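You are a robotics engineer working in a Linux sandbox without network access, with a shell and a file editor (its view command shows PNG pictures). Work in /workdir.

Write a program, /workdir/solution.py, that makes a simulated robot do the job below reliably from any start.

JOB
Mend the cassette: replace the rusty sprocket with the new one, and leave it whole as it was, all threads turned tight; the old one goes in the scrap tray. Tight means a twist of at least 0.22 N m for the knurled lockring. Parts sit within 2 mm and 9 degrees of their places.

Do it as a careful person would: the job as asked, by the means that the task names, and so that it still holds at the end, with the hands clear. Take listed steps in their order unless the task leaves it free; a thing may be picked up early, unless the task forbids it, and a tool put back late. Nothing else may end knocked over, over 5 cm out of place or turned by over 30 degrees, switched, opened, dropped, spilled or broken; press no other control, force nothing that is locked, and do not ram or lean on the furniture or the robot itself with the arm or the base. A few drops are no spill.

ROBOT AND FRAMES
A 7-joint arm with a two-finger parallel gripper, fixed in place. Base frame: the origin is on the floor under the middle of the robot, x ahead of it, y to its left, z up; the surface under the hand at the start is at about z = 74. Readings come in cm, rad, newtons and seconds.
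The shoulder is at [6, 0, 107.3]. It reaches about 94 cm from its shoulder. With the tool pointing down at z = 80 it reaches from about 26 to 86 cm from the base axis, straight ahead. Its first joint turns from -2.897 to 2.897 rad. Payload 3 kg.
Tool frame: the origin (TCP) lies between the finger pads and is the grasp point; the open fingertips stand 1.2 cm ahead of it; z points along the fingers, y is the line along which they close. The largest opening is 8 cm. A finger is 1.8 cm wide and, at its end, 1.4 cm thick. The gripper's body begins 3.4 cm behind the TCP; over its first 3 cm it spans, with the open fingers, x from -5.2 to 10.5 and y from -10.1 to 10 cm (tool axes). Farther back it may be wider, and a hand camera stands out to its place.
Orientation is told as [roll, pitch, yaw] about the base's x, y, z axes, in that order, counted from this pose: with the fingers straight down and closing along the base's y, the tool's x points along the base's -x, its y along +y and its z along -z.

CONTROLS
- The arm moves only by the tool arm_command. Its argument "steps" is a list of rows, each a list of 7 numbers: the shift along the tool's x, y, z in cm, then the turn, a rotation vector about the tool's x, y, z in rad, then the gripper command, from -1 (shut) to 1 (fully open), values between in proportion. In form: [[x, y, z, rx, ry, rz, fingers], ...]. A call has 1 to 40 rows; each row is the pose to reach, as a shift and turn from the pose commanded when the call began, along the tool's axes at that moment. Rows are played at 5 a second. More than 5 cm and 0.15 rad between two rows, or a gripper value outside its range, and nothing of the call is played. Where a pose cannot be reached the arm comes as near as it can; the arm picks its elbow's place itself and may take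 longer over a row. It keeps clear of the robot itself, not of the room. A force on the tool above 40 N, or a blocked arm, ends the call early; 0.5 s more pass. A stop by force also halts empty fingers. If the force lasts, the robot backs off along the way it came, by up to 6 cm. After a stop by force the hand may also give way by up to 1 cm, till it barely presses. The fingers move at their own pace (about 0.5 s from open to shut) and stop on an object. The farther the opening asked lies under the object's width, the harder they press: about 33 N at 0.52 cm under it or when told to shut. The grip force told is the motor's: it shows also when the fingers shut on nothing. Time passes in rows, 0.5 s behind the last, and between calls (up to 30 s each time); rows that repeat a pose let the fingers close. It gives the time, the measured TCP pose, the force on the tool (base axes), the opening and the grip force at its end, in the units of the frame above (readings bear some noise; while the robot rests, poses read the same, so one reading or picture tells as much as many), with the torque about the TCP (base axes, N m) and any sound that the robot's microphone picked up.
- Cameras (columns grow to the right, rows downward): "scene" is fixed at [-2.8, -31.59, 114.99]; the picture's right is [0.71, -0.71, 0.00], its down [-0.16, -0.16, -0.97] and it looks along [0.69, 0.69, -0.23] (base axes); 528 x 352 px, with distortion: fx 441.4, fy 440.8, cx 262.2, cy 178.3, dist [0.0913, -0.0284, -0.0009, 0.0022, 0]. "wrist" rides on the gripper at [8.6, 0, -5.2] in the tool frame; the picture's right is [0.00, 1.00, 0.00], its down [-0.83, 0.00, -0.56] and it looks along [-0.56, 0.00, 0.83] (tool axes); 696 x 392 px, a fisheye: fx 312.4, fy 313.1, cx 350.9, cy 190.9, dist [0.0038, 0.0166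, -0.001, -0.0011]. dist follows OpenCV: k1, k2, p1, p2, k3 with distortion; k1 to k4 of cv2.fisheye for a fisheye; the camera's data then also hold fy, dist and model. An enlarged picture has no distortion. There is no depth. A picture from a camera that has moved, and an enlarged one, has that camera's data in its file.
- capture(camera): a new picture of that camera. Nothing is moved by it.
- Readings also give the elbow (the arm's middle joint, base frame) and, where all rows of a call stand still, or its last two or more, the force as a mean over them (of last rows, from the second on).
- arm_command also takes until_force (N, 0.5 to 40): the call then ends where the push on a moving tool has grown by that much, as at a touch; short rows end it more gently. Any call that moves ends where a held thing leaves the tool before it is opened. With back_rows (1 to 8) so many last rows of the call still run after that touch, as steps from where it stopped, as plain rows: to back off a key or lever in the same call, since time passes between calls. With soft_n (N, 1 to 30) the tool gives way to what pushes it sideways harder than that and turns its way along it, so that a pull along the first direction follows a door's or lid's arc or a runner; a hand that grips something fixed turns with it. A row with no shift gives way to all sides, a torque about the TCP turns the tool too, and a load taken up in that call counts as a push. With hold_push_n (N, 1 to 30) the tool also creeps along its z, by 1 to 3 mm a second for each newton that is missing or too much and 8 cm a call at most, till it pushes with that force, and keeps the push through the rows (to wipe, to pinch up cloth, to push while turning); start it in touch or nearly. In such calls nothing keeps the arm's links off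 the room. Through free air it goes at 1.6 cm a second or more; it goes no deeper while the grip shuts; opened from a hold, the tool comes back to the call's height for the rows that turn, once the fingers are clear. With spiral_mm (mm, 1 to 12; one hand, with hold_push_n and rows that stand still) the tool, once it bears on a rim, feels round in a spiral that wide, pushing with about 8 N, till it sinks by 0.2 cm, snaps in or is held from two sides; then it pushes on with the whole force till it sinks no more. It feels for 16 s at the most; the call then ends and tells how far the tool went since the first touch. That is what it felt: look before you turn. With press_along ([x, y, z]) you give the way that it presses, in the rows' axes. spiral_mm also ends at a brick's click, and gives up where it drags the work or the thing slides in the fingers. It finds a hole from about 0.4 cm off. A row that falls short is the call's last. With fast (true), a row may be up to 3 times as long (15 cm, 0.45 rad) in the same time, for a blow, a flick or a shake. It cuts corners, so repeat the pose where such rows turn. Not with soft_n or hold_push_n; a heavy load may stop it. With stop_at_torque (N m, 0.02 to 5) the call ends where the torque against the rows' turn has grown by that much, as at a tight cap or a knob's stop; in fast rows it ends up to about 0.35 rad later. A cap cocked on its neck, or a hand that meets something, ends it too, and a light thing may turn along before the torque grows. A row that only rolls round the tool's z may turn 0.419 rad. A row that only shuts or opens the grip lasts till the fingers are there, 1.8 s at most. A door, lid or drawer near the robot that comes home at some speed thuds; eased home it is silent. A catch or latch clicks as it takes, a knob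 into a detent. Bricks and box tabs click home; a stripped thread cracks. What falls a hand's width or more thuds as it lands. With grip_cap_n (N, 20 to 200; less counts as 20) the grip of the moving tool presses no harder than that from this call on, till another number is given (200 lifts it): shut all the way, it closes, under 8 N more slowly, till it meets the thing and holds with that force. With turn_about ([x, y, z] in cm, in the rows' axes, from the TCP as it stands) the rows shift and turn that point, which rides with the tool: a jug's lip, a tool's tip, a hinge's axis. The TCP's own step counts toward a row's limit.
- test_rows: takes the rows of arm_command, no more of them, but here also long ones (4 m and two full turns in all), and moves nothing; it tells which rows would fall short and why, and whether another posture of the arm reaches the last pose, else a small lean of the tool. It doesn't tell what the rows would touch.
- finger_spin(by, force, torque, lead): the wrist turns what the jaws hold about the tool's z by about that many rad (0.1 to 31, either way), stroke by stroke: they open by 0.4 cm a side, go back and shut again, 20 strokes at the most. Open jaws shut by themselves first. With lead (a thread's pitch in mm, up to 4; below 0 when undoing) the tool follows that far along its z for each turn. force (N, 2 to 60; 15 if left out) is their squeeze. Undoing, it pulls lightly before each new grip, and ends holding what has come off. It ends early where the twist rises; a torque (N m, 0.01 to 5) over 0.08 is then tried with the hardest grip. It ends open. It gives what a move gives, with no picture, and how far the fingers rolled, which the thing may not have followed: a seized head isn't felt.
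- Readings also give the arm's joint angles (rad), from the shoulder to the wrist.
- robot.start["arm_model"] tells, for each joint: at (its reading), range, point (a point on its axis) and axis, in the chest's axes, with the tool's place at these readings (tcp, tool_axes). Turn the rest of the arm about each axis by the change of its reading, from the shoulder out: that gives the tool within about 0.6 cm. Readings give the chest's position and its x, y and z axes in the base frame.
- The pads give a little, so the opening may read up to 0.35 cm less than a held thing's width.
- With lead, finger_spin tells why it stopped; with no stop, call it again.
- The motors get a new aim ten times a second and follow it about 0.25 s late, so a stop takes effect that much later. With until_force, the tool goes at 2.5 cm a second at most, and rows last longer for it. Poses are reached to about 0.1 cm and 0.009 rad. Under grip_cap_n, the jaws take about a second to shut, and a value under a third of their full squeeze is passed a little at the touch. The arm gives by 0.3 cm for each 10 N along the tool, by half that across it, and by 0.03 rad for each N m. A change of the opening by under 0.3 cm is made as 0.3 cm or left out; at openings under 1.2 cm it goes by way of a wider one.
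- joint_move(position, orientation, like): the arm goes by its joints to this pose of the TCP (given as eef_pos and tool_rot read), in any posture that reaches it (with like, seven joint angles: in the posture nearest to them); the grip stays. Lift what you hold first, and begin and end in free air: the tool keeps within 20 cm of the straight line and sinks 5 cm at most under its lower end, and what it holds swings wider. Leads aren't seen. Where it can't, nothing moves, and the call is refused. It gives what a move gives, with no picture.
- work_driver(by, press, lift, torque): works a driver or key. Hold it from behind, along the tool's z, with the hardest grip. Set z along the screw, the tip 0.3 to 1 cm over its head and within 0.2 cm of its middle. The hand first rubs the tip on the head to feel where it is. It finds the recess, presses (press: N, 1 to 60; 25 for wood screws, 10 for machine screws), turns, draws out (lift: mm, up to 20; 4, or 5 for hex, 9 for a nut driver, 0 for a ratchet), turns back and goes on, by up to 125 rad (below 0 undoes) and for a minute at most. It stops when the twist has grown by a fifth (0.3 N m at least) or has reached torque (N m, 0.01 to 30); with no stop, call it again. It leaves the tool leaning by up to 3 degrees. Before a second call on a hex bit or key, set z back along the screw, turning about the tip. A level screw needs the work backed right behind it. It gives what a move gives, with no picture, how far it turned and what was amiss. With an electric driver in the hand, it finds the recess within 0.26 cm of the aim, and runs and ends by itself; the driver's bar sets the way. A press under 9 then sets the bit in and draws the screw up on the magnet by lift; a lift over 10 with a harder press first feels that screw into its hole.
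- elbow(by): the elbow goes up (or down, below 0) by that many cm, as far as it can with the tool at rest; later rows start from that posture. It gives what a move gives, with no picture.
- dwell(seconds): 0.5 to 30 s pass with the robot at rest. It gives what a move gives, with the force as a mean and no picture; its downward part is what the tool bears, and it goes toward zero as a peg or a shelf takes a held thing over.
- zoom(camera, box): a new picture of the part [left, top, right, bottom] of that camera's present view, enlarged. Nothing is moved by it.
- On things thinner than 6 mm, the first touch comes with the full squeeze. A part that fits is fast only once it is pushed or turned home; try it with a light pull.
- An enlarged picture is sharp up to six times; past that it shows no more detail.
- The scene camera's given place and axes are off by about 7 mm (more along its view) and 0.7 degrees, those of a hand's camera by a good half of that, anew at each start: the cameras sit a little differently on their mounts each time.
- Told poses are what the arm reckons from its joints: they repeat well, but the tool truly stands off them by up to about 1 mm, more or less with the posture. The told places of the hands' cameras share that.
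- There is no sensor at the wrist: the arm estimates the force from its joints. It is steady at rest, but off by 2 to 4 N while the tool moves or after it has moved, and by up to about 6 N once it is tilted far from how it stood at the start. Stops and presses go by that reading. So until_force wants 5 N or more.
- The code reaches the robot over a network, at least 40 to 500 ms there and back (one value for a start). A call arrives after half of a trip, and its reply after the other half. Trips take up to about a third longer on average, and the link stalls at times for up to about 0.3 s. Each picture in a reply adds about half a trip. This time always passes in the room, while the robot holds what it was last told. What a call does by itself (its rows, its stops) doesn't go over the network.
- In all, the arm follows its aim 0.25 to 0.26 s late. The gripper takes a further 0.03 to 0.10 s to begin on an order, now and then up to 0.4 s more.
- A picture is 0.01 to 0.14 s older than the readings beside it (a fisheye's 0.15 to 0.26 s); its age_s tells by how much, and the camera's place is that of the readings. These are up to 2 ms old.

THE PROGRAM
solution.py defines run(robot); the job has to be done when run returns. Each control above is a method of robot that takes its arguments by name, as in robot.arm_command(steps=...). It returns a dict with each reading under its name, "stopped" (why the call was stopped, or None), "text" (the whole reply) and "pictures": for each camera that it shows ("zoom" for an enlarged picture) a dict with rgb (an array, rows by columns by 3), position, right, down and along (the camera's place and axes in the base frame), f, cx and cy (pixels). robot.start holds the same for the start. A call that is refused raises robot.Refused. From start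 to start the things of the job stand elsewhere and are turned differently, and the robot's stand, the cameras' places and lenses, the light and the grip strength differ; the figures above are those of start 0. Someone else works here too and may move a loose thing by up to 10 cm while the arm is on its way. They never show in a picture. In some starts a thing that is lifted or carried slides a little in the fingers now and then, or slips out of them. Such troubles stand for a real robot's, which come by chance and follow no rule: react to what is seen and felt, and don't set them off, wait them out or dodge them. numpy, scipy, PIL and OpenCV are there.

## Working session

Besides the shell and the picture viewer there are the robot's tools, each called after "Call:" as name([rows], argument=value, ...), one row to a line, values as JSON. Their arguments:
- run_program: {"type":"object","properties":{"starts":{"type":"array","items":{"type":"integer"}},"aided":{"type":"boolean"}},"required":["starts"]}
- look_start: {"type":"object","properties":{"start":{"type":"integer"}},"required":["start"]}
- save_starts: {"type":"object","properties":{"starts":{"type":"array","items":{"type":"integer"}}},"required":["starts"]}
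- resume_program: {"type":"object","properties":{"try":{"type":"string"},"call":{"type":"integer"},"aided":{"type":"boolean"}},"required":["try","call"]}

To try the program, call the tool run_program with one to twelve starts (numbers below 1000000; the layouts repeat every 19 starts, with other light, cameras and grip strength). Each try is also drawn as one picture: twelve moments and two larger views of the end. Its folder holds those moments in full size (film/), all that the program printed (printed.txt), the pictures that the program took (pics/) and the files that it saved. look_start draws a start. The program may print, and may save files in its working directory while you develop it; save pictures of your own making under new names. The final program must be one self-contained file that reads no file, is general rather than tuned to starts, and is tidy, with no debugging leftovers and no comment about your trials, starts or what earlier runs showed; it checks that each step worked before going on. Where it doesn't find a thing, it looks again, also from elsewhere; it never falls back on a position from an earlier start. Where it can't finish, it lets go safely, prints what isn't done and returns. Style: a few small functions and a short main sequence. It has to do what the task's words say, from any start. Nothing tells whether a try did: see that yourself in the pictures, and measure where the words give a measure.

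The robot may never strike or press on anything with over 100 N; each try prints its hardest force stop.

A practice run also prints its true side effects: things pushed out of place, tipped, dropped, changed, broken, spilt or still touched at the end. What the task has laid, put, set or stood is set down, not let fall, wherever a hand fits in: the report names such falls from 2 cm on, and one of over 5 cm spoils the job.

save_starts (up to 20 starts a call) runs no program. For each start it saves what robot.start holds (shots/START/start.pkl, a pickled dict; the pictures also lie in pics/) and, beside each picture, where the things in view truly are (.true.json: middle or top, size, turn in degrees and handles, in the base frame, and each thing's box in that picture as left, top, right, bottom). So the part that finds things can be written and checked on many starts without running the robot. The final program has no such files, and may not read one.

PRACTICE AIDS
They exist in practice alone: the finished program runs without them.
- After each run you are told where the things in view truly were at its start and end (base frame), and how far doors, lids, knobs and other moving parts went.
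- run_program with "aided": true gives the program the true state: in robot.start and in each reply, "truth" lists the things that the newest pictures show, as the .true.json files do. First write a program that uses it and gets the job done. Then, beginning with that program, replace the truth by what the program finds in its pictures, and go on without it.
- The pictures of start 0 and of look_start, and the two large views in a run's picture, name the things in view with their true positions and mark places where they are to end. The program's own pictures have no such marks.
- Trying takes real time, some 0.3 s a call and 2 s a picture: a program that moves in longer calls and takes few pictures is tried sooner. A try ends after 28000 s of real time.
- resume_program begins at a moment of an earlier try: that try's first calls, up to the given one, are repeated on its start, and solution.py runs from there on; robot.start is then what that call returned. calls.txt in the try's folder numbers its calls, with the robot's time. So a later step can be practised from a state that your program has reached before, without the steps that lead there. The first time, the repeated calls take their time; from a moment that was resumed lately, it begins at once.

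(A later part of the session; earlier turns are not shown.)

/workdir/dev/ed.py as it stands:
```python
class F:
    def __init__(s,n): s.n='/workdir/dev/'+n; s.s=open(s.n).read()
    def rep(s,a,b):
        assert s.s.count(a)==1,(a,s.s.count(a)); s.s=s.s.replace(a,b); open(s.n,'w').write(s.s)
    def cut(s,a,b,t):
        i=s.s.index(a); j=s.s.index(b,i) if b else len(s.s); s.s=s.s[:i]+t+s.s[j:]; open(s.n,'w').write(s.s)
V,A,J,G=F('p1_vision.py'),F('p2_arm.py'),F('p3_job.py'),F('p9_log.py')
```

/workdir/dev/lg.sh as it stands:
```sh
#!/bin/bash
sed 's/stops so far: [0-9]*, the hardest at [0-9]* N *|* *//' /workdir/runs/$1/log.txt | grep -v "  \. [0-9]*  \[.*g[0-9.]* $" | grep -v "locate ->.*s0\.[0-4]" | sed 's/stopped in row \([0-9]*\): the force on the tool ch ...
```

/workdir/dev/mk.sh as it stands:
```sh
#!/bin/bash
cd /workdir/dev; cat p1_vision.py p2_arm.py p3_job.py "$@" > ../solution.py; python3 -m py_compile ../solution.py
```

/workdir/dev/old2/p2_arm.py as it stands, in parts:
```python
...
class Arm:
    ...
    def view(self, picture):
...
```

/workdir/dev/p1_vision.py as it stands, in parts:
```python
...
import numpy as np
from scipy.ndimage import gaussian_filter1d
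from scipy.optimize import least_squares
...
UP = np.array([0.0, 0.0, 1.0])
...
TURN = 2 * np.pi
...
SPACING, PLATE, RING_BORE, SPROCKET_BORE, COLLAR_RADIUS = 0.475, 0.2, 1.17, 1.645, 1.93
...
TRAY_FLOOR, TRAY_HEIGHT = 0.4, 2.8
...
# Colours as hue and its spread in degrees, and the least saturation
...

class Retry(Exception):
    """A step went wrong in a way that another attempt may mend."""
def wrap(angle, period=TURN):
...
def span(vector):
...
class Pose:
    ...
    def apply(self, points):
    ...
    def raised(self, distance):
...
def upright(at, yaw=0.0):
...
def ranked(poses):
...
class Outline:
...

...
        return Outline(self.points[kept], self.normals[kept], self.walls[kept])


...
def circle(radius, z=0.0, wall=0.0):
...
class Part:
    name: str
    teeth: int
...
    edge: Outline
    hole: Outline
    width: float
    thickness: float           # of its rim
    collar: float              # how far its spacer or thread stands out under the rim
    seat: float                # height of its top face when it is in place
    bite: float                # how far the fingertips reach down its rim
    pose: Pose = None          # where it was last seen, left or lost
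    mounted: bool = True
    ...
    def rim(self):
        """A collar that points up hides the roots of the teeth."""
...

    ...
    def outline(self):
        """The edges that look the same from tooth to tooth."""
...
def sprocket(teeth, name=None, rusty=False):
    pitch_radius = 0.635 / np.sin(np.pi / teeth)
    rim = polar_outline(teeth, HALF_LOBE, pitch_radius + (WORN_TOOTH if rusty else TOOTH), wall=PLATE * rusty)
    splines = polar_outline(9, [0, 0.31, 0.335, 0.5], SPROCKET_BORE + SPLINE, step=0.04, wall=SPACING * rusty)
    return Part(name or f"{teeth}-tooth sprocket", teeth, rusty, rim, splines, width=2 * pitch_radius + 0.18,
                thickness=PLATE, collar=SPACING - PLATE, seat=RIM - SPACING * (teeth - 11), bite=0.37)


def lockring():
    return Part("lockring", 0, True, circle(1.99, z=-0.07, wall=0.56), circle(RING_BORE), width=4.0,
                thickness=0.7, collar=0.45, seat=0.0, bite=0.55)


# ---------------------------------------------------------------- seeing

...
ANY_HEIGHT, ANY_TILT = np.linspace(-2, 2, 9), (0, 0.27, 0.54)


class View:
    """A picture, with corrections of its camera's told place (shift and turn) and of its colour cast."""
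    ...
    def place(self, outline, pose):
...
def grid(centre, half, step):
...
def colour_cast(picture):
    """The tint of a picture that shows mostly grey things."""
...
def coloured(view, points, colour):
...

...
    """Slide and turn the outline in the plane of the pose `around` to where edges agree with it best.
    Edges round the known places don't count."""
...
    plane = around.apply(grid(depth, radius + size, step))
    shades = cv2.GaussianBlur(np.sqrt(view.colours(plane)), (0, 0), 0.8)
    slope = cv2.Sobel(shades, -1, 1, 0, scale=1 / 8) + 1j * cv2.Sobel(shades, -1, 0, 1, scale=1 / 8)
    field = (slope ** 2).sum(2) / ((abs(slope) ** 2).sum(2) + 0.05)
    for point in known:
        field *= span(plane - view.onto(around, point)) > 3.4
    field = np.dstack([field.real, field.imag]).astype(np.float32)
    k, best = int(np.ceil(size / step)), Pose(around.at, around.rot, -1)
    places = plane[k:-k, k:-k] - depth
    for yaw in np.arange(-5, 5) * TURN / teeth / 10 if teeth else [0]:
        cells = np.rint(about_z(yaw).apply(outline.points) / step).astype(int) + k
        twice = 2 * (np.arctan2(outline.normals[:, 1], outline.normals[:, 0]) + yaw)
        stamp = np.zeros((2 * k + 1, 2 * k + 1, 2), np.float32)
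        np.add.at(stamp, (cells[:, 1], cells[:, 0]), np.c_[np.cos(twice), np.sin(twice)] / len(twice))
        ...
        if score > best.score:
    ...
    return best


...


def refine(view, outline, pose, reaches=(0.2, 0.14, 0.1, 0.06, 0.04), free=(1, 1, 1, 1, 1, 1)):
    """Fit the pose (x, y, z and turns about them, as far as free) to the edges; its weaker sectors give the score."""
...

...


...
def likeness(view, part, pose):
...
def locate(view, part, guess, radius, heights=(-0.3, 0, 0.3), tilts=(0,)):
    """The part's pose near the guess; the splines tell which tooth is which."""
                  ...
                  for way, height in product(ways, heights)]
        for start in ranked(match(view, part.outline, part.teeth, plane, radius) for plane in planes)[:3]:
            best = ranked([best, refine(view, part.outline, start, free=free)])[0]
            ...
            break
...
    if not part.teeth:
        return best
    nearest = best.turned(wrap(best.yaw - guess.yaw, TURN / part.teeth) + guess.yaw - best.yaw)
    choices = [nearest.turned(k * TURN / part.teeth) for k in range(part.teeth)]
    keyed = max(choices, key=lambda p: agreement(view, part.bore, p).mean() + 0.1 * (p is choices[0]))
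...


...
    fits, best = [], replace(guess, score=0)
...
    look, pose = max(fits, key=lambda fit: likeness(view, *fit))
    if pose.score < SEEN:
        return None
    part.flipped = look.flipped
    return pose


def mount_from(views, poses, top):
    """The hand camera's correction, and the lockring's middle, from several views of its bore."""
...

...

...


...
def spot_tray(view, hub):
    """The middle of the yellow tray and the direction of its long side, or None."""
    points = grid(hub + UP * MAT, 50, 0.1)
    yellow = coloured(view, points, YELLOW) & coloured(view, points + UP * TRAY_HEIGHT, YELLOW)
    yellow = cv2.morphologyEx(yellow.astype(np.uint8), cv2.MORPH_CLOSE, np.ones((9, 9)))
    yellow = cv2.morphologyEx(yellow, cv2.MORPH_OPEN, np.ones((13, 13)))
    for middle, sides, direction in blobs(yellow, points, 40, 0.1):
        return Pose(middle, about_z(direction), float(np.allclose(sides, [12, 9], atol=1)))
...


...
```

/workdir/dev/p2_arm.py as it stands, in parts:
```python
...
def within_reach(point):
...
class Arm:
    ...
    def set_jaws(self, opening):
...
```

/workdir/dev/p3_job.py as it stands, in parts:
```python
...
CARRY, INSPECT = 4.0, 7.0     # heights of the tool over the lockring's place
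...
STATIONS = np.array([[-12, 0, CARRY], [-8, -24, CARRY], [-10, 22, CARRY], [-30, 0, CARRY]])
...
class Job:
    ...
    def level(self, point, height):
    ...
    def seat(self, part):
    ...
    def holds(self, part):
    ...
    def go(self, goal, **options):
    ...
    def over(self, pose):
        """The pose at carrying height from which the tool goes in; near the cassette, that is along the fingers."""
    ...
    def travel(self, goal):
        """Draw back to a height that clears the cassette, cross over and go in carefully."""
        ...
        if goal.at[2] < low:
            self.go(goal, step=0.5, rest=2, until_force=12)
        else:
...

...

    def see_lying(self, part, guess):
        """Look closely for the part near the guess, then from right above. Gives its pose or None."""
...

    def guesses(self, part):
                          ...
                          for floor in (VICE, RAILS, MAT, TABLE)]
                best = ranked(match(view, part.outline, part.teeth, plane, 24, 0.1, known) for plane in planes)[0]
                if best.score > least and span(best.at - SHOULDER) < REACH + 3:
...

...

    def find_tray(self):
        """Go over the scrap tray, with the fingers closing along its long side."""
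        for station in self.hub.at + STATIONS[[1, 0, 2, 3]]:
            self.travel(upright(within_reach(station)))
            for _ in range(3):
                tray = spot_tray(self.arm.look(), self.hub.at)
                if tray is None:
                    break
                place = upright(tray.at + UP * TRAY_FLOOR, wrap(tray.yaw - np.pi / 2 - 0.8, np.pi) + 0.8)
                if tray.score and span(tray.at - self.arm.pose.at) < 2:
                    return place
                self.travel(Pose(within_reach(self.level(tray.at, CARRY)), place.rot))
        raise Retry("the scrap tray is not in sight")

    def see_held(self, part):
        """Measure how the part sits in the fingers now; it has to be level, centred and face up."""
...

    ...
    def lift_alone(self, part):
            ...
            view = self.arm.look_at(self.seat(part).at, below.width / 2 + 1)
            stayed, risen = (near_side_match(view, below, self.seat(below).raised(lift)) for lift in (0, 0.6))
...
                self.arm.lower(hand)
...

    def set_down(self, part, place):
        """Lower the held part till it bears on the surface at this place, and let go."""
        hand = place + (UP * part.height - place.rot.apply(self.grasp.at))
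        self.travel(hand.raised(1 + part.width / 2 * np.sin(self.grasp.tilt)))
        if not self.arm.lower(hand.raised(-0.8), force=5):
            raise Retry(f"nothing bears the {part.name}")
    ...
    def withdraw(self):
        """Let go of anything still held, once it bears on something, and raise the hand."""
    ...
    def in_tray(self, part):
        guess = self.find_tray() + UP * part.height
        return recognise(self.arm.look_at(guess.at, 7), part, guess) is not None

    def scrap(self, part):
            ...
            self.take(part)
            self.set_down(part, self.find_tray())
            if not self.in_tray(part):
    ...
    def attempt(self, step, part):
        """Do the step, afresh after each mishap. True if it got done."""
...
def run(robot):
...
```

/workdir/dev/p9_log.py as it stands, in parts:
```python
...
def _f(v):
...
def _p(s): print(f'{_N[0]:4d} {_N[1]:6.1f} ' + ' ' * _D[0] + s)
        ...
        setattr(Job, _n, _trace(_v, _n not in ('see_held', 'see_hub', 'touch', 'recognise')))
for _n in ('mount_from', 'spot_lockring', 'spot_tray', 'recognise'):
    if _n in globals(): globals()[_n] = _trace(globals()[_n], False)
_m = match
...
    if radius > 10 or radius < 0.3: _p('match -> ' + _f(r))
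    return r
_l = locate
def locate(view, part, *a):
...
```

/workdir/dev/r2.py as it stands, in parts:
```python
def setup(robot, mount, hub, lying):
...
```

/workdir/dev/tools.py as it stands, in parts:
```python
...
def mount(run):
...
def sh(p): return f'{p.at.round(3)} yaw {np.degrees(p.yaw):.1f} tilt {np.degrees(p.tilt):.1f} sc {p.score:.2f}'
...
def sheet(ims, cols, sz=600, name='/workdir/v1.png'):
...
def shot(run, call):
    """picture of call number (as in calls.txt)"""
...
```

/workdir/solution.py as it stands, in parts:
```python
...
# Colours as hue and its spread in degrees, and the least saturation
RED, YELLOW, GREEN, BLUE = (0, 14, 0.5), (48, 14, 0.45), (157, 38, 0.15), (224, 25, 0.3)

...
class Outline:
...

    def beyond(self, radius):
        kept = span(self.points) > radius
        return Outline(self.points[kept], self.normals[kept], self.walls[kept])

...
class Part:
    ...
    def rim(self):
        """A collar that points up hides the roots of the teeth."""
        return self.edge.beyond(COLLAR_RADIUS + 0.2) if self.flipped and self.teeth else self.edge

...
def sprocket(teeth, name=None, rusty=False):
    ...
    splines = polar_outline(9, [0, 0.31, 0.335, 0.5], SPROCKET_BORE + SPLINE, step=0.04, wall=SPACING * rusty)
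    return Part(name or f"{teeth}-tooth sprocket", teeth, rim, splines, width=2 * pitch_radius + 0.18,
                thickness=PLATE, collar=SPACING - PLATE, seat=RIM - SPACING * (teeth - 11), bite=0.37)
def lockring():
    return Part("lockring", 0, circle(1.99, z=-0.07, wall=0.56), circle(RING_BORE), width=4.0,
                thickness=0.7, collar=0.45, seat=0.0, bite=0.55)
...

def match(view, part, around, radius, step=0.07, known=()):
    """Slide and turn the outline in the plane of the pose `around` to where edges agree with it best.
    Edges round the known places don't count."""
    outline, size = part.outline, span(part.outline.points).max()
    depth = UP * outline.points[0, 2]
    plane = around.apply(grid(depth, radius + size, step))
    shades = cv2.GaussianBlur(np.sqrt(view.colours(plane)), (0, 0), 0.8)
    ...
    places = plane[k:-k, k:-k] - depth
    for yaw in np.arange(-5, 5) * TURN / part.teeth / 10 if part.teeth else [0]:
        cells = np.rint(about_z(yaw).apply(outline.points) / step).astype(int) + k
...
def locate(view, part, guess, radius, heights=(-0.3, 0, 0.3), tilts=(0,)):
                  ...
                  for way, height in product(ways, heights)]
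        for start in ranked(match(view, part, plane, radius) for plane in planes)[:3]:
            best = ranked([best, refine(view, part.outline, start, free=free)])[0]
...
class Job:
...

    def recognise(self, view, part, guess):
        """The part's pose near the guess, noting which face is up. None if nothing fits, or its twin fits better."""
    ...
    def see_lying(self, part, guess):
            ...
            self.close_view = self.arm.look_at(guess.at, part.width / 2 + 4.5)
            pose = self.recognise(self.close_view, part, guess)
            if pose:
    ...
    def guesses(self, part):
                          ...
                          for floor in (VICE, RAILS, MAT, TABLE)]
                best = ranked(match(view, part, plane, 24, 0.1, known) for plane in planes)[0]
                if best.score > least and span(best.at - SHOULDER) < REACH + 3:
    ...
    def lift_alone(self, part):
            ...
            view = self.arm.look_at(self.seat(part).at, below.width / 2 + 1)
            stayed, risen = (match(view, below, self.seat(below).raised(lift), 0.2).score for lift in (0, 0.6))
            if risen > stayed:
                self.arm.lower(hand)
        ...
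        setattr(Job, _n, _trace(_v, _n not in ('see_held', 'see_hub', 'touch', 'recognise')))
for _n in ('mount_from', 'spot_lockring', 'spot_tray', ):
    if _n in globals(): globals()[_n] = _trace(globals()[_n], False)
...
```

View /workdir/v1.png

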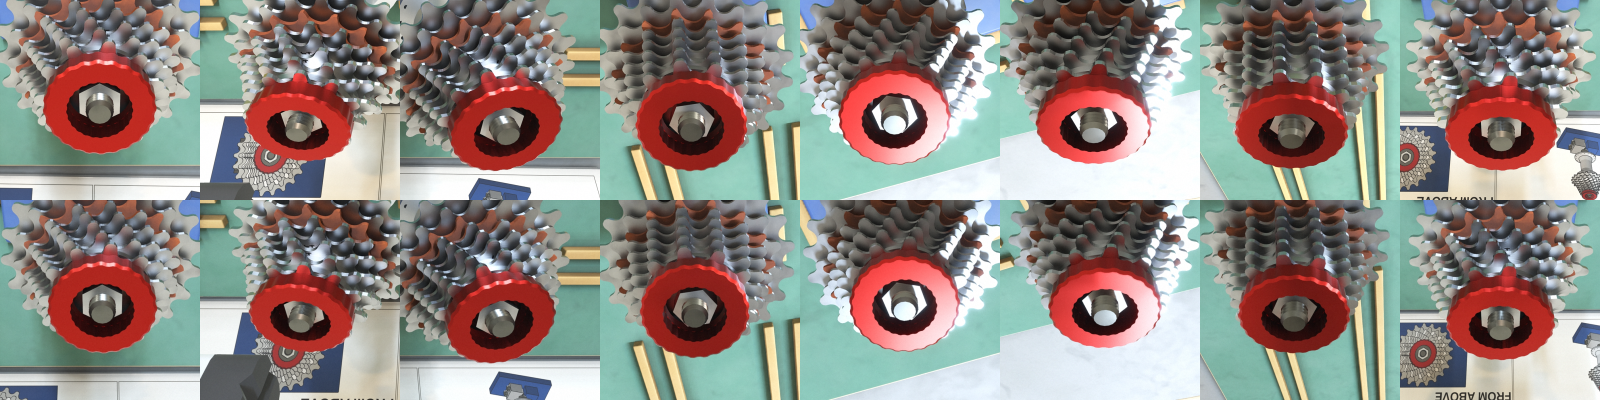

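```bash
cd /workdir/dev; cat > e1.py <<'E'
from ed import *
V.rep('''RED, YELLOW, GREEN, BLUE = (0, 14, 0.5), (48, 14, 0.45), (157, 38, 0.15), (224, 25, 0.3)''','''RED, RED_OR_RUST, YELLOW, GREEN, BLUE = (0, 14, 0.5), (8, 20, 0.4), (48, 14, 0.45), (157, 38, 0.15), (224, 25, 0.3)''')
V.rep('''    def beyond(self, radius):
        kept = span(self.points) > radius
        return''','''    def __getitem__(self, kept):
        return''')
V.rep("return self.edge.beyond(COLLAR_RADIUS + 0.2) if self.flipped and self.teeth else self.edge","return self.edge[span(self.edge.points) > COLLAR_RADIUS + 0.2] if self.flipped and self.teeth else self.edge")
V.rep('''    teeth: int
''','''    teeth: int
    reddish: bool
''')
V.rep('''teeth, rim, splines, width''','''teeth, rusty, rim, splines, width''')
V.rep('''Part("lockring", 0, circle''','''Part("lockring", 0, True, circle''')
V.rep("def match(view, part, around, radius, step=0.07, known=()):","def match(view, outline, teeth, around, radius, step=0.07, known=()):")
V.rep('''    outline, size = part.outline, span(part.outline.points).max()
    depth = UP * outline.points[0, 2]
''','''    size, depth = span(outline.points).max(), UP * outline.points[0, 2]
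''')
V.rep("np.arange(-5, 5) * TURN / part.teeth / 10 if part.teeth else [0]","np.arange(-5, 5) * TURN / teeth / 10 if teeth else [0]")
V.rep("ranked(match(view, part, plane, radius) for","ranked(match(view, part.outline, part.teeth, plane, radius) for")
V.rep('''def refine(view''','''def near_side_match(view, part, pose):
    """How well the teeth on the camera's side, which nothing on top hides, agree with just this pose."""
    near = span(pose.apply(part.rim.points) - view.cam["position"]) < span(pose.at - view.cam["position"]) - 1.5
    return match(view, part.rim[near], 0, pose, 0.1, 0.035).score


def refine(view''')
V.rep('''    if not part.teeth:
        red = coloured(view, best.apply(circle(1.7).points)[None], RED).mean() > 0.4
        return replace(best, score=best.score * red)
''','''    best.score *= (coloured(view, best.apply(circle(1.85).points)[None], RED_OR_RUST).mean() > 0.3) == part.reddish
    if not part.teeth:
        return best
''')
V.rep('''def mount_from(''','''def recognise(view, part, guess):
    """The part's pose near the guess, noting which face is up; None if it isn't there."""
    fits, best = [], replace(guess, score=0)
    for look in (replace(part, flipped=False), replace(part, flipped=True)):
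        best = locate(view, look, best, 0.8) if best.score > 0.65 else locate(view, look, guess, 3, ANY_HEIGHT, ANY_TILT)
        fits.append((look, best))
    look, pose = max(fits, key=lambda fit: likeness(view, *fit))
    if pose.score < SEEN:
        return None
    part.flipped = look.flipped
    return pose


def mount_from(''')
V.rep('''# ---------------------------------------------------------------- seeing

''','''# ---------------------------------------------------------------- seeing

SEEN = 0.56    # the least score of a part that is really there
ANY_HEIGHT, ANY_TILT = np.linspace(-2, 2, 9), (0, 0.27, 0.54)


''')
J.rep('''SEEN = 0.56                   # the least score of a part that is really there
''','')
J.rep('''ANY_HEIGHT, ANY_TILT = np.linspace(-2, 2, 9), (0, 0.27, 0.54)
''','')
J.cut("    def recognise(self","    def see_lying(","")
J.s=J.s.replace("self.recognise(","recognise(")
J.rep("ranked(match(view, part, plane, 24","ranked(match(view, part.outline, part.teeth, plane, 24")
J.rep('''(match(view, below, self.seat(below).raised(lift), 0.2).score for lift in (0, 0.6))
            if risen > stayed:''','''(near_side_match(view, below, self.seat(below).raised(lift)) for lift in (0, 0.6))
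            if risen > max(stayed, 0.2):''')
G.cut("_m = match","_l = locate",'''_m = match
def match(view, o, t, around, radius, *a):
    r = _m(view, o, t, around, radius, *a)
    if radius > 10 or radius < 0.3: _p('match -> ' + _f(r))
    return r
''')
G.rep("'spot_tray', )","'spot_tray', 'recognise')")
E
python3 e1.py; cat > t14.py <<'E'
# regression: recognise() on every logged picture of a part
exec(open('off.py').read())
from multiprocessing import Pool
def pz(l):
    m=re.search(r'<(\[.*?\]) y(\S+) t(\S+) s([\d.]+)',l); return upright(np.array(eval(m[1])),np.radians(float(m[2]))),float(m[4])
def mk(c): return lockring() if c=='loc' else sprocket(16,c,c=='rus') if c in('rus','new') else sprocket(int(c[:2]))
def one(run):
    cv2.setNumThreads(1)
    m=mount(run)[0]; seen=set(); o={}; bad=[]
    cast=colour_cast(pickle.load(open(f'/workdir/shots/{run.split("start")[1]}/start.pkl','rb'))['pictures']['wrist'])
    cur=None
    for l in open(f'/workdir/runs/{run}/log.txt'):
        mm=re.match(r'\s*\d+\s+[\d.]+ (lay_aside|scrap|slide_on|screw_on|measure_hub|read_splines) (\S\S\S)',l)
        if mm: cur=mm[2] if mm[1]!='measure_hub' else None
        if 'locate ->' in l and cur:
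            n=int(l.split()[0]); p,s=pz(l)
            if n in seen or s<.56 or len(o.get(cur,[]))>7: continue
            seen.add(n); v=View(shot(run,n),m,cast); part=mk(cur)
            r=recognise(v,part,p+np.array([.2,-.2,.1])); o.setdefault(cur,[]).append(r.score if r else 0)
            if not r or part.flipped or np.linalg.norm(r.at-p.at)>.15: bad.append((n,cur,r and sh(r),part.flipped,sh(p)))
            if cur in('rus','new') and len(o[cur])<3 and recognise(v,mk({'rus':'new','new':'rus'}[cur]),p): bad.append((n,'TWIN'))
    return run+' '+' '.join(f'{k}{len(a)}:{min(a):.2f}' for k,a in o.items())+''.join(f'\n   {b}' for b in bad)
for r in Pool(4).map(one,sys.argv[1:]): print(r)
E
nproc; time python3 t14.py 018_start1 018_start4 018_start5 018_start6 030_start19 030_start20 030_start8 030_start11
```

```text
2
018_start1 11-4:0.75 rus3:0.81 new8:0.75 15-4:0.72 14-3:0.76 13-3:0.77 12-3:0.83 loc3:0.71
018_start4 11-4:0.74 rus3:0.81 new3:0.79 15-3:0.72 14-4:0.77 13-3:0.75 12-3:0.82 loc3:0.70
018_start5 11-4:0.75 rus3:0.80 new3:0.82 15-3:0.77 14-3:0.74 13-3:0.76 12-3:0.81 loc3:0.69
018_start6 11-4:0.71 rus4:0.71 new3:0.79 15-3:0.70 14-3:0.73 13-4:0.75 12-3:0.74 loc3:0.70
030_start19 11-1:0.74 rus8:0.73
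030_start20 11-1:0.76 12-1:0.97 rus8:0.73
030_start8 11-1:0.76 rus8:0.75
030_start11 11-1:0.74 rus8:0.74
real	2m9.681s
user	4m12.832s
sys	0m0.376s
```

```bash
cd /workdir/dev; f(){ sed 's/stops so far: [0-9]*, the hardest at [0-9]* N *|* *//; s/stopped in row \([0-9]*\): the force on the tool changed by as much as was asked/TOUCH\1/; s/-tooth sprocket/T/; s/until_force/uf/; s/  */ /g' | cut -c1-140; }; grep -B14 -A8 -m1 "left the tool" ../runs/030_start11/log.txt | grep -v locate | f; echo; grep -B6 -A3 -m1 "!!.*row 35" ../runs/030_start9/log.txt | f; grep -v "^ *[0-9]" ../runs/030_start20/log.txt | cut -c1-100 | uniq -c
```

```text
 294 661.1 . 5 [57.65, 12.34, 95.78] [0.0, -0.003, 0.0] F[-0.9, -1.5, 0.2] Tz0.04 op7.21 g0.1 
 295 662.8 . 5 [64.57, 12.31, 98.75] [-0.002, 0.001, 0.0] F[0.0, -0.2, -0.9] Tz0.01 op7.21 g0.1 
 296 662.8 recognise -> <[57.69, 12.35, 76.32] y-100.2 t0.6 s0.96>
 296 662.8 grip rusty sprocket <[57.69, 12.35, 76.32] y-100.2 t0.6 s0.96>
 297 665.8 . 3 [57.68, 12.33, 95.78] [0.0, -0.002, 0.0] F[0.3, -0.9, -0.5] Tz0.07 op7.61 g0.1 
 298 673.8 . 37 {'uf': 12} [57.62, 12.41, 78.65] [-0.002, -0.007, -0.007] F[0.2, -0.1, 0.9] Tz0.05 op7.61 g0.1 
 299 675.6 . 6 {'uf': 8} [57.71, 12.38, 77.14] [-0.002, -0.007, 0.003] F[0.3, -0.8, 0.5] Tz0.14 op7.61 g0.0 
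 300 677.4 . 2 [57.71, 12.37, 77.14] [-0.002, -0.007, 0.003] F[0.4, -0.6, 0.5] Tz0.14 op6.51 g40.3 
 300 677.4 grip -> <[57.68, 12.35, 77.15] y-0.2 t0.6 s0.00>
 300 677.4 find_tray 
 301 679.7 . 7 [57.64, 12.44, 95.83] [0.002, -0.003, 0.004] F[0.0, -0.1, -1.2] Tz-0.06 op0.0 g0.1 heard: thud | stopped in row 7: the held t
 301 679.7 !! Retry in find_tray: stopped in row 7: the held thing left the tool; the commanded pose is now the measured one
scrap, rusty sprocket: stopped in row 7: the held thing left the tool; the commanded pose is now the measured one
 301 679.7 empty_hand rusty sprocket
 302 681.0 . 2 [57.6, 12.44, 95.84] [0.0, -0.005, 0.002] F[0.4, -0.7, -1.4] Tz-0.08 op0.81 g0.1 
 303 682.4 . 4 [57.64, 12.47, 98.88] [0.0, -0.005, 0.002] F[0.8, -0.7, -0.4] Tz-0.14 op0.81 g0.0 
 303 682.4 scrap rusty sprocket
 303 682.4 in_tray rusty sprocket
 303 682.4 find_tray 

 165 383.2 locate -> <[57.76, 2.48, 76.13] y-100.1 t0.7 s0.67> new like 0.73
 165 383.2 locate -> <[57.77, 2.47, 76.06] y-100.0 t2.5 s0.67> new flipped like 0.67
 165 383.2 recognise -> <[57.76, 2.48, 76.25] y-99.2 t0.6 s0.92>
 165 383.2 grip rusty sprocket <[57.76, 2.48, 76.25] y-99.2 t0.6 s0.92>
 166 387.7 . 11 [57.7, 2.43, 95.83] [-0.004, 0.0, 1.412] F[0.2, 1.1, -1.1] Tz0.12 op7.6 g0.1 
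 167 395.3 . 37 {'uf': 12} [57.68, 2.44, 79.48] [-0.002, 0.0, 1.412] F[-0.7, -1.2, 2.2] Tz0.17 op7.6 g0.3 TOUCH35
 167 395.3 !! Retry in grip: TOUCH35; the commanded pose now lies on the row's line, as far along as the tool got
scrap, rusty sprocket: TOUCH35; the commanded pose now lies on the row's line, as far along as the tool got
 167 395.3 empty_hand rusty sprocket
 168 396.3 . 2 [57.71, 2.43, 79.48] [-0.002, 0.0, 1.412] F[0.0, -1.1, 0.2] Tz0.17 op7.6 g0.2 
      1 lay_aside, 12-tooth sprocket: stopped in row 37: the held thing left the tool; the commanded pose is
      2 scrap, rusty sprocket: the rusty sprocket is not in the tray
      1 scrap, rusty sprocket: stopped in row 35: the force on the tool changed by as much as was asked; the
      3 scrap, rusty sprocket: the rusty sprocket is not in the tray
      1 scrap, rusty sprocket: stopped in row 19: the held thing left the tool; the commanded pose is now th
      2 scrap, rusty sprocket: stopped in row 35: the force on the tool changed by as much as was asked; the
      2 scrap, rusty sprocket: stopped in row 36: the force on the tool changed by as much as was asked; the
      1 scrap, rusty sprocket: stopped in row 35: the force on the tool changed by as much as was asked; the
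      1 Not done: scrap, rusty sprocket
      1 Not done: slide_on, new sprocket
      1 Not done: slide_on, 15-tooth sprocket
      1 Not done: slide_on, 14-tooth sprocket
      1 Not done: slide_on, 13-tooth sprocket
      1 Not done: slide_on, 12-tooth sprocket
      1 Not done: slide_on, 11-tooth sprocket
      1 Not done: screw_on, lockring
      1 Not done: scrap, rusty sprocket
```

```bash
cd /workdir/dev; f(){ sed 's/stops so far: [0-9]*, the hardest at [0-9]* N *|* *//; s/stopped in row \([0-9]*\): the force on the tool changed by as much as was asked/TOUCH\1/; s/-tooth sprocket/T/; s/until_force/uf/; s/  */ /g' | cut -c1-140; }; for s in 11 20; do grep -E "set_down rusty|left the tool|thud" ../runs/030_start$s/log.txt | grep -v -E "^scrap|^lay|!!" | f; echo; done; grep -l "thud" ../runs/0{18,30}*/log.txt; grep -h -E "\. .*(thud|left the tool)" ../runs/018*/log.txt | f; ls ../runs/030_start11
```

```text
 141 345.8 set_down rusty sprocket <[57.6, 12.41, 75.83] y0.0 t0.0 s0.00>
 168 401.8 set_down rusty sprocket <[57.6, 12.41, 75.83] y0.0 t0.0 s0.00>
 195 457.3 set_down rusty sprocket <[57.6, 12.31, 75.83] y0.0 t0.0 s0.00>
 222 512.4 set_down rusty sprocket <[57.6, 12.31, 75.83] y0.0 t0.0 s0.00>
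 249 568.3 set_down rusty sprocket <[57.65, 12.31, 75.83] y0.0 t0.0 s0.00>
 276 624.7 set_down rusty sprocket <[57.6, 12.31, 75.83] y0.0 t0.0 s0.00>
 301 679.7 . 7 [57.64, 12.44, 95.83] [0.002, -0.003, 0.004] F[0.0, -0.1, -1.2] Tz-0.06 op0.0 g0.1 heard: thud | stopped in row 7: the held t
 319 715.6 set_down rusty sprocket <[57.65, 12.31, 75.83] y0.0 t0.0 s0.00>
 346 772.1 set_down rusty sprocket <[57.65, 12.31, 75.83] y0.0 t0.0 s0.00>
 374 829.1 set_down rusty sprocket <[57.6, 12.31, 75.83] y0.0 t0.0 s0.00>
 405 888.9 set_down rusty sprocket <[57.6, 12.31, 75.83] y0.0 t0.0 s0.00>
 433 946.0 set_down rusty sprocket <[57.6, 12.31, 75.83] y0.0 t0.0 s0.00>

 73 232.0 . 39 {'uf': 12} [52.13, 32.4, 78.11] [-0.002, -0.005, 0.0] F[1.0, -0.3, -0.4] Tz0.08 op0.0 g27.7 stopped in row 37: the held thing
 156 422.6 set_down rusty sprocket <[57.62, 7.39, 75.86] y0.0 t0.0 s0.00>
 183 486.0 set_down rusty sprocket <[57.62, 7.39, 75.86] y0.0 t0.0 s0.00>
 224 586.2 set_down rusty sprocket <[57.67, 7.39, 75.86] y0.0 t0.0 s0.00>
 251 649.3 set_down rusty sprocket <[57.67, 7.29, 75.86] y0.0 t0.0 s0.00>
 278 712.8 set_down rusty sprocket <[57.67, 7.19, 75.86] y0.0 t0.0 s0.00>
 306 776.8 set_down rusty sprocket <[57.72, 7.09, 75.86] y0.0 t0.0 s0.00>
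 308 783.0 . 38 {'uf': 12} [57.73, 7.14, 86.93] [0.0, 0.003, 0.002] F[0.6, -0.8, -1.7] Tz0.27 op0.32 g0.0 stopped in row 19: the held thing 

../runs/018_start0/log.txt
../runs/018_start1/log.txt
../runs/030_start11/log.txt
 85 236.4 . 39 {'uf': 12} [52.18, 40.04, 77.48] [0.002, 0.004, -0.002] F[0.1, 1.6, 0.1] Tz0.15 op5.32 g33.3 heard: thud
 162 400.1 . 7 [70.54, 14.47, 95.73] [-0.002, 0.0, 0.881] F[-3.2, 0.6, -0.2] Tz-0.14 op0.0 g24.1 heard: thud | stopped in row 7: the held th
 286 695.6 . 7 [59.07, 18.62, 92.37] [0.01, 0.002, 0.525] F[-0.7, -0.3, -0.8] Tz0.01 op0.0 g23.7 heard: thud | stopped in row 6: the held th
 133 360.6 . 17 {'uf': 25} [64.44, 31.37, 90.91] [0.005, 0.002, 0.183] F[-1.1, -0.1, 0.8] Tz0.0 op3.49 g36.7 stopped in row 7: the held thin
calls.txt
film
film.png
log.txt
pics
printed.txt
solution.py
```

```bash
cd /workdir/dev; cat > e1.py <<'E'
from ed import *
J.cut("    def find_tray(self","    def see_held(",'''    def find_tray(self):
        """Stop in front of the scrap tray. Gives the middle of its floor, with y along its long side."""
        for station in self.hub.at + STATIONS[[1, 0, 2, 3]] + BEFORE_TRAY:
            self.travel(upright(within_reach(station)))
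            for _ in range(3):
                tray = spot_tray(self.arm.look(), self.hub.at)
                if tray is None:
                    break
                if tray.score and span(tray.at + BEFORE_TRAY - self.arm.pose.at) < 2:
                    return upright(tray.at + UP * TRAY_FLOOR, wrap(tray.yaw - np.pi / 2 - 0.8, np.pi) + 0.8)
                self.travel(upright(within_reach(self.level(tray.at + BEFORE_TRAY, CARRY))))
        raise Retry("the scrap tray is not in sight")

''')
J.rep('''    def set_down(self, part, place):
        """Lower the held part till it bears on the surface at this place, and let go."""
        hand = place + (UP * part.height - place.rot.apply(self.grasp.at))
        self.travel(hand.raised(1 + part.width / 2 * np.sin(self.grasp.tilt)))
''','''    def set_down(self, part, place, wall=0.0):
        """Bring the held part in, low over any wall, lower it till it bears on the place, and let go."""
        hand = place + (UP * part.height - place.rot.apply(self.grasp.at))
        near = hand.raised(1 + part.width / 2 * np.sin(self.grasp.tilt))
        if wall:
            self.travel(near.raised(wall) + BEFORE_TRAY)
            self.go(near.raised(wall), step=1)
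        self.travel(near)
''')
J.rep('''        guess = self.find_tray() + UP * part.height
''','''        guess = self.find_tray() + UP * part.height
        self.travel(self.over(guess))
''')
J.rep("self.set_down(part, self.find_tray())","self.set_down(part, self.find_tray(), wall=TRAY_HEIGHT - TRAY_FLOOR)")
J.rep("LEANS = ","BEFORE_TRAY = np.array([-8.0, 0, 0])\nLEANS = ")
E
python3 e1.py; grep -n -E "mount_from|scrap rusty|set_down" ../runs/030_start9/log.txt | head -10 | cut -c1-170; grep -n -m2 "recognise" ../runs/030_start9/log.txt; sed -n 1,4p ../runs/030_start9/calls.txt | cut -c1-120
```

```text
22:  18   25.3  mount_from -> ([0.11883, -0.17803, -0.67763, -0.00233, -0.00096, 0.00272], [64.609, 26.476, 91.75], 0.011)
28:  22   33.6  mount_from -> ([0.11927, -0.14436, -0.72718, -0.00233, -0.00099, 0.00272], [64.609, 26.476, 91.81], 0.012)
45:  35  134.4   set_down lockring <[51.41, 13.08, 75.46] y0.0 t0.0 s0.00>
75:  56  169.3   set_down 11-tooth sprocket <[51.81, 20.08, 75.46] y0.0 t0.0 s0.00>
98:  74  201.6   set_down 12-tooth sprocket <[52.0, 27.44, 75.46] y0.0 t0.0 s0.00>
121:  92  235.7   set_down 13-tooth sprocket <[52.19, 35.26, 75.46] y0.0 t0.0 s0.00>
146: 112  273.6   set_down 14-tooth sprocket <[52.41, 43.46, 75.46] y0.0 t0.0 s0.00>
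169: 130  311.0   set_down 15-tooth sprocket <[59.4, 13.87, 75.46] y90.0 t0.0 s0.00>
175: 135  326.0 scrap rusty sprocket
191: 145  345.3  set_down rusty sprocket <[57.7, 2.48, 75.86] y0.0 t0.0 s0.00>
56:  42  153.4   recognise -> <[64.7, 26.46, 91.02] y-89.6 t0.1 s0.73>
237: 165  383.2   recognise -> <[57.76, 2.48, 76.25] y-99.2 t0.6 s0.92>
1 2.9 s arm_command
2 3.0 s capture
3 4.8 s arm_command
4 5.0 s zoom
```

```bash
cd /workdir/dev; cat > r6.py <<'E'


def run(robot):
    job = setup(robot, [0.11927, -0.14436, -0.72718, -0.00233, -0.00099, 0.00272], [64.609, 26.476, 91.81], [(51.41,13.08),(51.81,20.08),(52,27.44),(52.19,35.26),(52.41,43.46),(59.4,13.87)])
    job.parts[5].pose = upright(job.parts[5].pose.at, -0.17)
    ring, *stack, rusty, new = job.parts
    ft = job.find_tray; todo = [1]
    def find_tray():
        r = ft()
        if todo and job.holds(rusty):
            todo.pop(); job.arm.set_jaws(8); job.arm.set_jaws(0); raise Retry('test drop')
        return r
    job.find_tray = find_tray
    steps = [(job.scrap, rusty), *[(job.slide_on, part) for part in [new, *reversed(stack)]], (job.screw_on, ring), (job.scrap, rusty)]
    while steps and job.attempt(*steps[0]):
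        steps.pop(0)
    job.withdraw()
E
./mk.sh r2.py r6.py p9_log.py
```

```text
(no output)
```

Call:
resume_program(try="030_start9", call=135)

```text
start 9: the program ran to its end; ended at 584 s after 152 calls; force stops 0; side effects: none; picture: runs/031_start9/film.png
truly, at the start (base frame, cm): new sprocket middle [70.6, 9.4, 76.4], turned -90.0 degrees; fifteen tooth sprocket middle [64.6, 26.4, 88.9], turned -90.0 degrees; fourteen tooth sprocket middle [64.6, 26.4, 89.4], turned -90.0 degrees; thirteen tooth sprocket middle [64.6, 26.4, 89.8], turned -90.0 degrees; twelve tooth sprocket middle [64.6, 26.4, 90.3], turned -90.0 degrees; eleven tooth sprocket middle [64.6, 26.4, 90.8], turned -90.0 degrees; knurled lockring middle [64.6, 26.4, 91.2], turned -90.0 degrees; rusty sprocket middle [64.6, 26.4, 88.4], turned -90.0 degrees; scrap tray top [57.6, 2.4, 75.8], turned 90.0 degrees; scrap tray middle [57.6, 2.4, 76.8], turned -90.0 degrees
truly, at the end (base frame, cm): new sprocket middle [70.6, 9.4, 76.4], turned -90.0 degrees; fifteen tooth sprocket middle [59.3, 13.9, 75.6], turned -10.0 degrees; fourteen tooth sprocket middle [52.5, 43.4, 75.6], turned -101.0 degrees; thirteen tooth sprocket middle [52.1, 35.1, 75.6], turned -100.0 degrees; twelve tooth sprocket middle [52.1, 27.4, 75.6], turned -101.0 degrees; eleven tooth sprocket middle [51.8, 20.0, 75.6], turned -100.0 degrees; knurled lockring middle [51.4, 13.0, 76.0], turned 91.0 degrees; rusty sprocket middle [57.2, 2.4, 76.0], turned -101.0 degrees; scrap tray top [57.6, 2.4, 75.8], turned 90.0 degrees
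scrap, rusty sprocket: test drop
scrap, rusty sprocket: the scrap tray is not in sight
scrap, rusty sprocket: the scrap tray is not in sight
scrap, rusty sprocket: the scrap tray is not in sight
scrap, rusty sprocket: the scrap tray is not in sight
scrap, rusty sprocket: the scrap tray is not in sight
scrap, rusty sprocket: the scrap tray is not in sight
scrap, rusty sprocket: the scrap tray is not in sight
scrap, rusty sprocket: the scrap tray is not in sight
scrap, rusty sprocket: the scrap tr [152, 583.8]
```

```bash
cd /workdir/dev; ./lg.sh 031_start9 130 | grep -v -E "locate|find_tray $" | head -52
```

```text
   1  327.1    . dwell {'seconds': 0.5} [59.31, 13.9, 79.75] [1.572] F[-0.7, -0.9, -0.7] Tz0.13 op6.79 g0.1 
   2  327.1 scrap rusty
   5  332.5  see_hub -> <[64.61, 26.48, 91.81] y0.1 t0.0 s0.78>
   5  332.5  grip rusty <[64.61, 26.48, 88.74] y-89.7 t0.0 s0.00>
   7  337.0      . 12 {'uf': 12} [64.64, 26.47, 91.1] [0.183] F[-1.5, 0.6, -0.6] Tz0.13 op7.6 g0.1 
   8  338.8      . 6 {'uf': 8} [64.58, 26.44, 89.6] [0.175] F[0.1, 2.0, 0.1] Tz0.04 op7.6 g0.1 
   9  340.0  grip -> <[64.61, 26.48, 89.56] y10.3 t0.0 s0.00>
   9  340.0  lift_alone rusty
  10  344.0     . 17 {'uf': 25} [64.57, 26.45, 93.76] [0.175] F[0.0, 0.2, -1.7] Tz0.19 op6.51 g43.2 
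  12  347.0   spot_tray -> <[57.31, 2.48, 75.46] y90.0 t0.0 s1.00>
  12  347.0  find_tray -> <[57.31, 2.48, 75.86] y0.0 t0.0 s0.00>
  13  348.8     . 2  [48.59, 2.54, 95.72] [-0.002] F[1.0, 0.8, 0.1] Tz0.07 op8.0 g0.0 heard: thud
  14  350.2  !! Retry in scrap: test drop
scrap, rusty: test drop
  14  350.2 empty_hand rusty
  16  352.8 scrap rusty
  16  352.8  in_tray rusty
  18  354.0    spot_tray -> <[57.71, 2.48, 75.46] y90.0 t0.0 s1.00>
  18  354.0   find_tray -> <[57.71, 2.48, 75.86] y0.0 t0.0 s0.00>
  20  356.3  in_tray -> False
  20  356.3  see_lying rusty <[48.59, 2.54, 75.94] y-100.1 t0.0 s0.00>
  22  374.4      . 28 {'uf': 12} [48.66, 2.51, 83.28] [-0.002] F[0.2, 0.4, 0.2] Tz0.16 op0.82 g0.0 
  23  374.4   recognise -> <[48.68, 2.53, 75.88] y-99.0 t0.1 s0.89>
  23  374.4  grip rusty <[48.68, 2.53, 75.88] y-99.0 t0.1 s0.89>
  24  378.5      . 13 {'uf': 12} [48.64, 2.54, 78.27] [0.024] F[0.5, -0.7, 0.6] Tz-0.04 op7.57 g0.1 
  25  380.3      . 6 {'uf': 8} [48.61, 2.55, 76.65] [0.014] F[-0.5, 0.9, 1.4] Tz0.12 op7.6 g0.5 
  29  384.5  grip -> <[48.67, 2.53, 76.71] y1.0 t0.1 s0.00>
  31  386.9   spot_tray -> <[57.31, 2.48, 75.46] y90.0 t0.0 s1.00>
  31  386.9  find_tray -> <[57.31, 2.48, 75.86] y0.0 t0.0 s0.00>
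  31  386.9  set_down rusty <[57.31, 2.48, 75.86] y0.0 t0.0 s0.00>
  33  395.4      . 33 {'uf': 12} [49.35, 2.46, 80.56] [0.003] F[0.2, -1.2, -0.5] Tz0.15 op6.51 g43.0 
  35  399.6      . 7 {'uf': 12} [57.33, 2.47, 78.2] [0.004] F[0.4, 0.8, 0.5] Tz0.14 op6.51 g43.1 
  36  402.9      . 19 {'uf': 5} [57.34, 2.46, 77.06] [0.004] F[-0.1, 1.4, 1.7] Tz0.22 op6.51 g43.1 TOUCH14
  38  405.5  in_tray rusty
  47  418.8    !! Retry in find_tray: the scrap tray is not in sight
scrap, rusty: the scrap tray is not in sight
  47  418.8 empty_hand rusty
  49  421.6 scrap rusty
  49  421.6  in_tray rusty
  57  434.6    !! Retry in find_tray: the scrap tray is not in sight
scrap, rusty: the scrap tray is not in sight
  57  434.6 empty_hand rusty
  59  437.5 scrap rusty
  59  437.5  in_tray rusty
  67  450.5    !! Retry in find_tray: the scrap tray is not in sight
scrap, rusty: the scrap tray is not in sight
  67  450.5 empty_hand rusty
  69  453.1 scrap rusty
  69  453.1  in_tray rusty
  77  466.2    !! Retry in find_tray: the scrap tray is not in sight
scrap, rusty: the scrap tray is not in sight
  77  466.2 empty_hand rusty
```

```bash
cd /workdir/dev; cat > t10.py <<'E'
exec(open('tools.py').read())
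R='031_start9'; m=np.array([0.11927, -0.14436, -0.72718, -0.00233, -0.00099, 0.00272]); hub=np.array([64.609, 26.476, 91.81])
cast=colour_cast(pickle.load(open('/workdir/shots/9/start.pkl','rb'))['pictures']['wrist'])
ims=[];ms=[]
for n in (12,41):
    v=View(shot(R,135+n),m,cast); ims.append(v.cam['rgb'][...,::-1])
    P=grid(np.array([57.6,2.4,75.4]),14,.1); a,b=coloured(v,P,YELLOW),coloured(v,P+UP*2.8,YELLOW); ms.append(np.dstack([a,b,a&b]).astype(np.uint8)[60:-60]*255)
sheet(ims+ms,2,600)
E
python3 t10.py
```

```text
(no output)
```

View /workdir/v1.png

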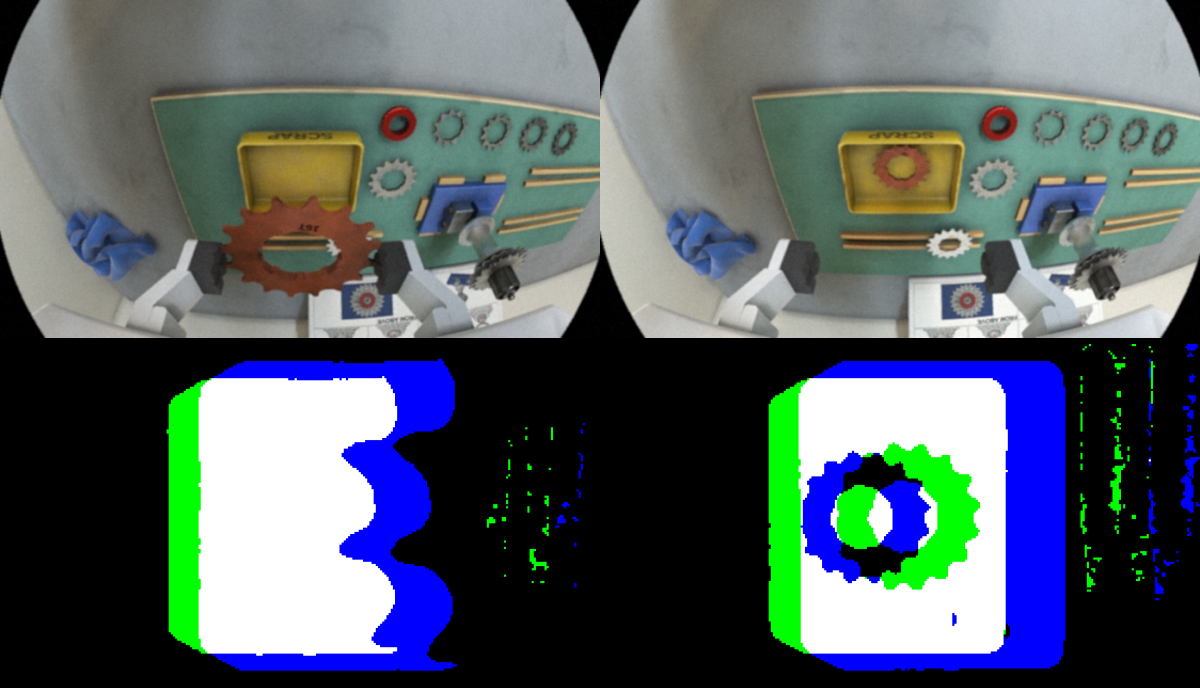

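```bash
cd /workdir/dev; cat > e1.py <<'E'
from ed import *
V.rep('''    yellow = coloured(view, points, YELLOW) & coloured(view, points + UP * TRAY_HEIGHT, YELLOW)
    yellow = cv2.morphologyEx(yellow.astype(np.uint8), cv2.MORPH_CLOSE, np.ones((9, 9)))
    yellow = cv2.morphologyEx(yellow, cv2.MORPH_OPEN, np.ones((13, 13)))
''','''    foot, brim = (binary_fill_holes(binary_closing(coloured(view, points + UP * height, YELLOW), iterations=3))
                  for height in (0, TRAY_HEIGHT))
    yellow = binary_opening(foot & brim, iterations=7)
''')
V.rep("from scipy.ndimage import gaussian_filter1d","from scipy.ndimage import binary_closing, binary_fill_holes, binary_opening, gaussian_filter1d")
J.rep('''        for station in self.hub.at + STATIONS[[1, 0, 2, 3]] + BEFORE_TRAY:
            self.travel(upright(within_reach(station)))
            for _ in range(3):
                tray = spot_tray(self.arm.look(), self.hub.at)
                if tray is None:
                    break
                if tray.score and span(tray.at + BEFORE_TRAY - self.arm.pose.at) < 2:
                    return upright(tray.at + UP * TRAY_FLOOR, wrap(tray.yaw - np.pi / 2 - 0.8, np.pi) + 0.8)
                self.travel(upright(within_reach(self.level(tray.at + BEFORE_TRAY, CARRY))))
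''','''        for aim in self.hub.at + STATIONS[[1, 0, 2, 3]]:
            for _ in range(3):
                self.travel(upright(within_reach(self.level(aim + BEFORE_TRAY, INSPECT))))
                tray = spot_tray(self.arm.look(), self.hub.at)
                if tray is None:
                    break
                if tray.score and span(tray.at - aim) < 2:
                    return upright(tray.at + UP * TRAY_FLOOR, wrap(tray.yaw - np.pi / 2 - 0.8, np.pi) + 0.8)
                aim = tray.at
''')
E
python3 e1.py; cat > t15.py <<'E'
exec(open('tools.py').read())
R='031_start9'; m=np.array([0.11927, -0.14436, -0.72718, -0.00233, -0.00099, 0.00272]); hub=np.array([64.609, 26.476, 91.81])
C=lambda s: colour_cast(pickle.load(open(f'/workdir/shots/{s}/start.pkl','rb'))['pictures']['wrist'])
for n in (12,18,41,43,45,47):
    t=time.time(); r=spot_tray(View(shot(R,135+n),m,C(9)),hub); print(n,r and sh(r),round(time.time()-t,1))
for run in '018_start1 018_start4 018_start5 018_start6 030_start19 030_start20 030_start8 030_start11'.split():
    m,hub,_=mount(run); ns=[int(l.split()[0]) for l in open(f'/workdir/runs/{run}/log.txt') if 'spot_tray' in l]
    print(run,[r and ((r.at-hub)[:2].round(1).tolist(),round(np.degrees(r.yaw)),r.score) for r in (spot_tray(View(shot(run,n),m,C(run[9:])),hub) for n in (ns[0],ns[-1]))])
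E
python3 t15.py
```

```text
12 [57.459  2.476 75.46 ] yaw 90.0 tilt 0.0 sc 1.00 0.5
18 [57.759  2.476 75.46 ] yaw 90.0 tilt 0.0 sc 1.00 0.4
41 [57.709  2.376 75.46 ] yaw 90.0 tilt 0.0 sc 1.00 0.4
43 [57.709  2.426 75.46 ] yaw 90.0 tilt 0.0 sc 1.00 0.4
45 [57.609  2.726 75.46 ] yaw 90.0 tilt 0.0 sc 1.00 0.4
47 None 0.4
018_start1 [([-7.0, -24.0], 91, 1.0), ([-7.1, -24.5], 90, 1.0)]
018_start4 [([-7.0, -24.0], 90, 1.0), ([-7.1, -24.5], 89, 1.0)]
018_start5 [([-6.9, -24.0], 90, 1.0), ([-7.1, -24.4], 89, 1.0)]
018_start6 [([-7.0, -24.0], 90, 1.0), ([-7.0, -24.0], 90, 1.0)]
030_start19 [([-7.0, -24.0], 90, 1.0), ([-7.0, -24.3], 90, 1.0)]
030_start20 [([-7.0, -24.0], 90, 1.0), ([-6.9, -24.3], 90, 1.0)]
030_start8 [([-6.9, -24.0], 90, 1.0), ([-7.0, -24.0], 90, 1.0)]
030_start11 [([-7.0, -24.0], 90, 1.0), ([-7.0, -24.1], 90, 1.0)]
```

```bash
cd /workdir/dev; ./mk.sh p9_log.py
```

```text
(no output)
```

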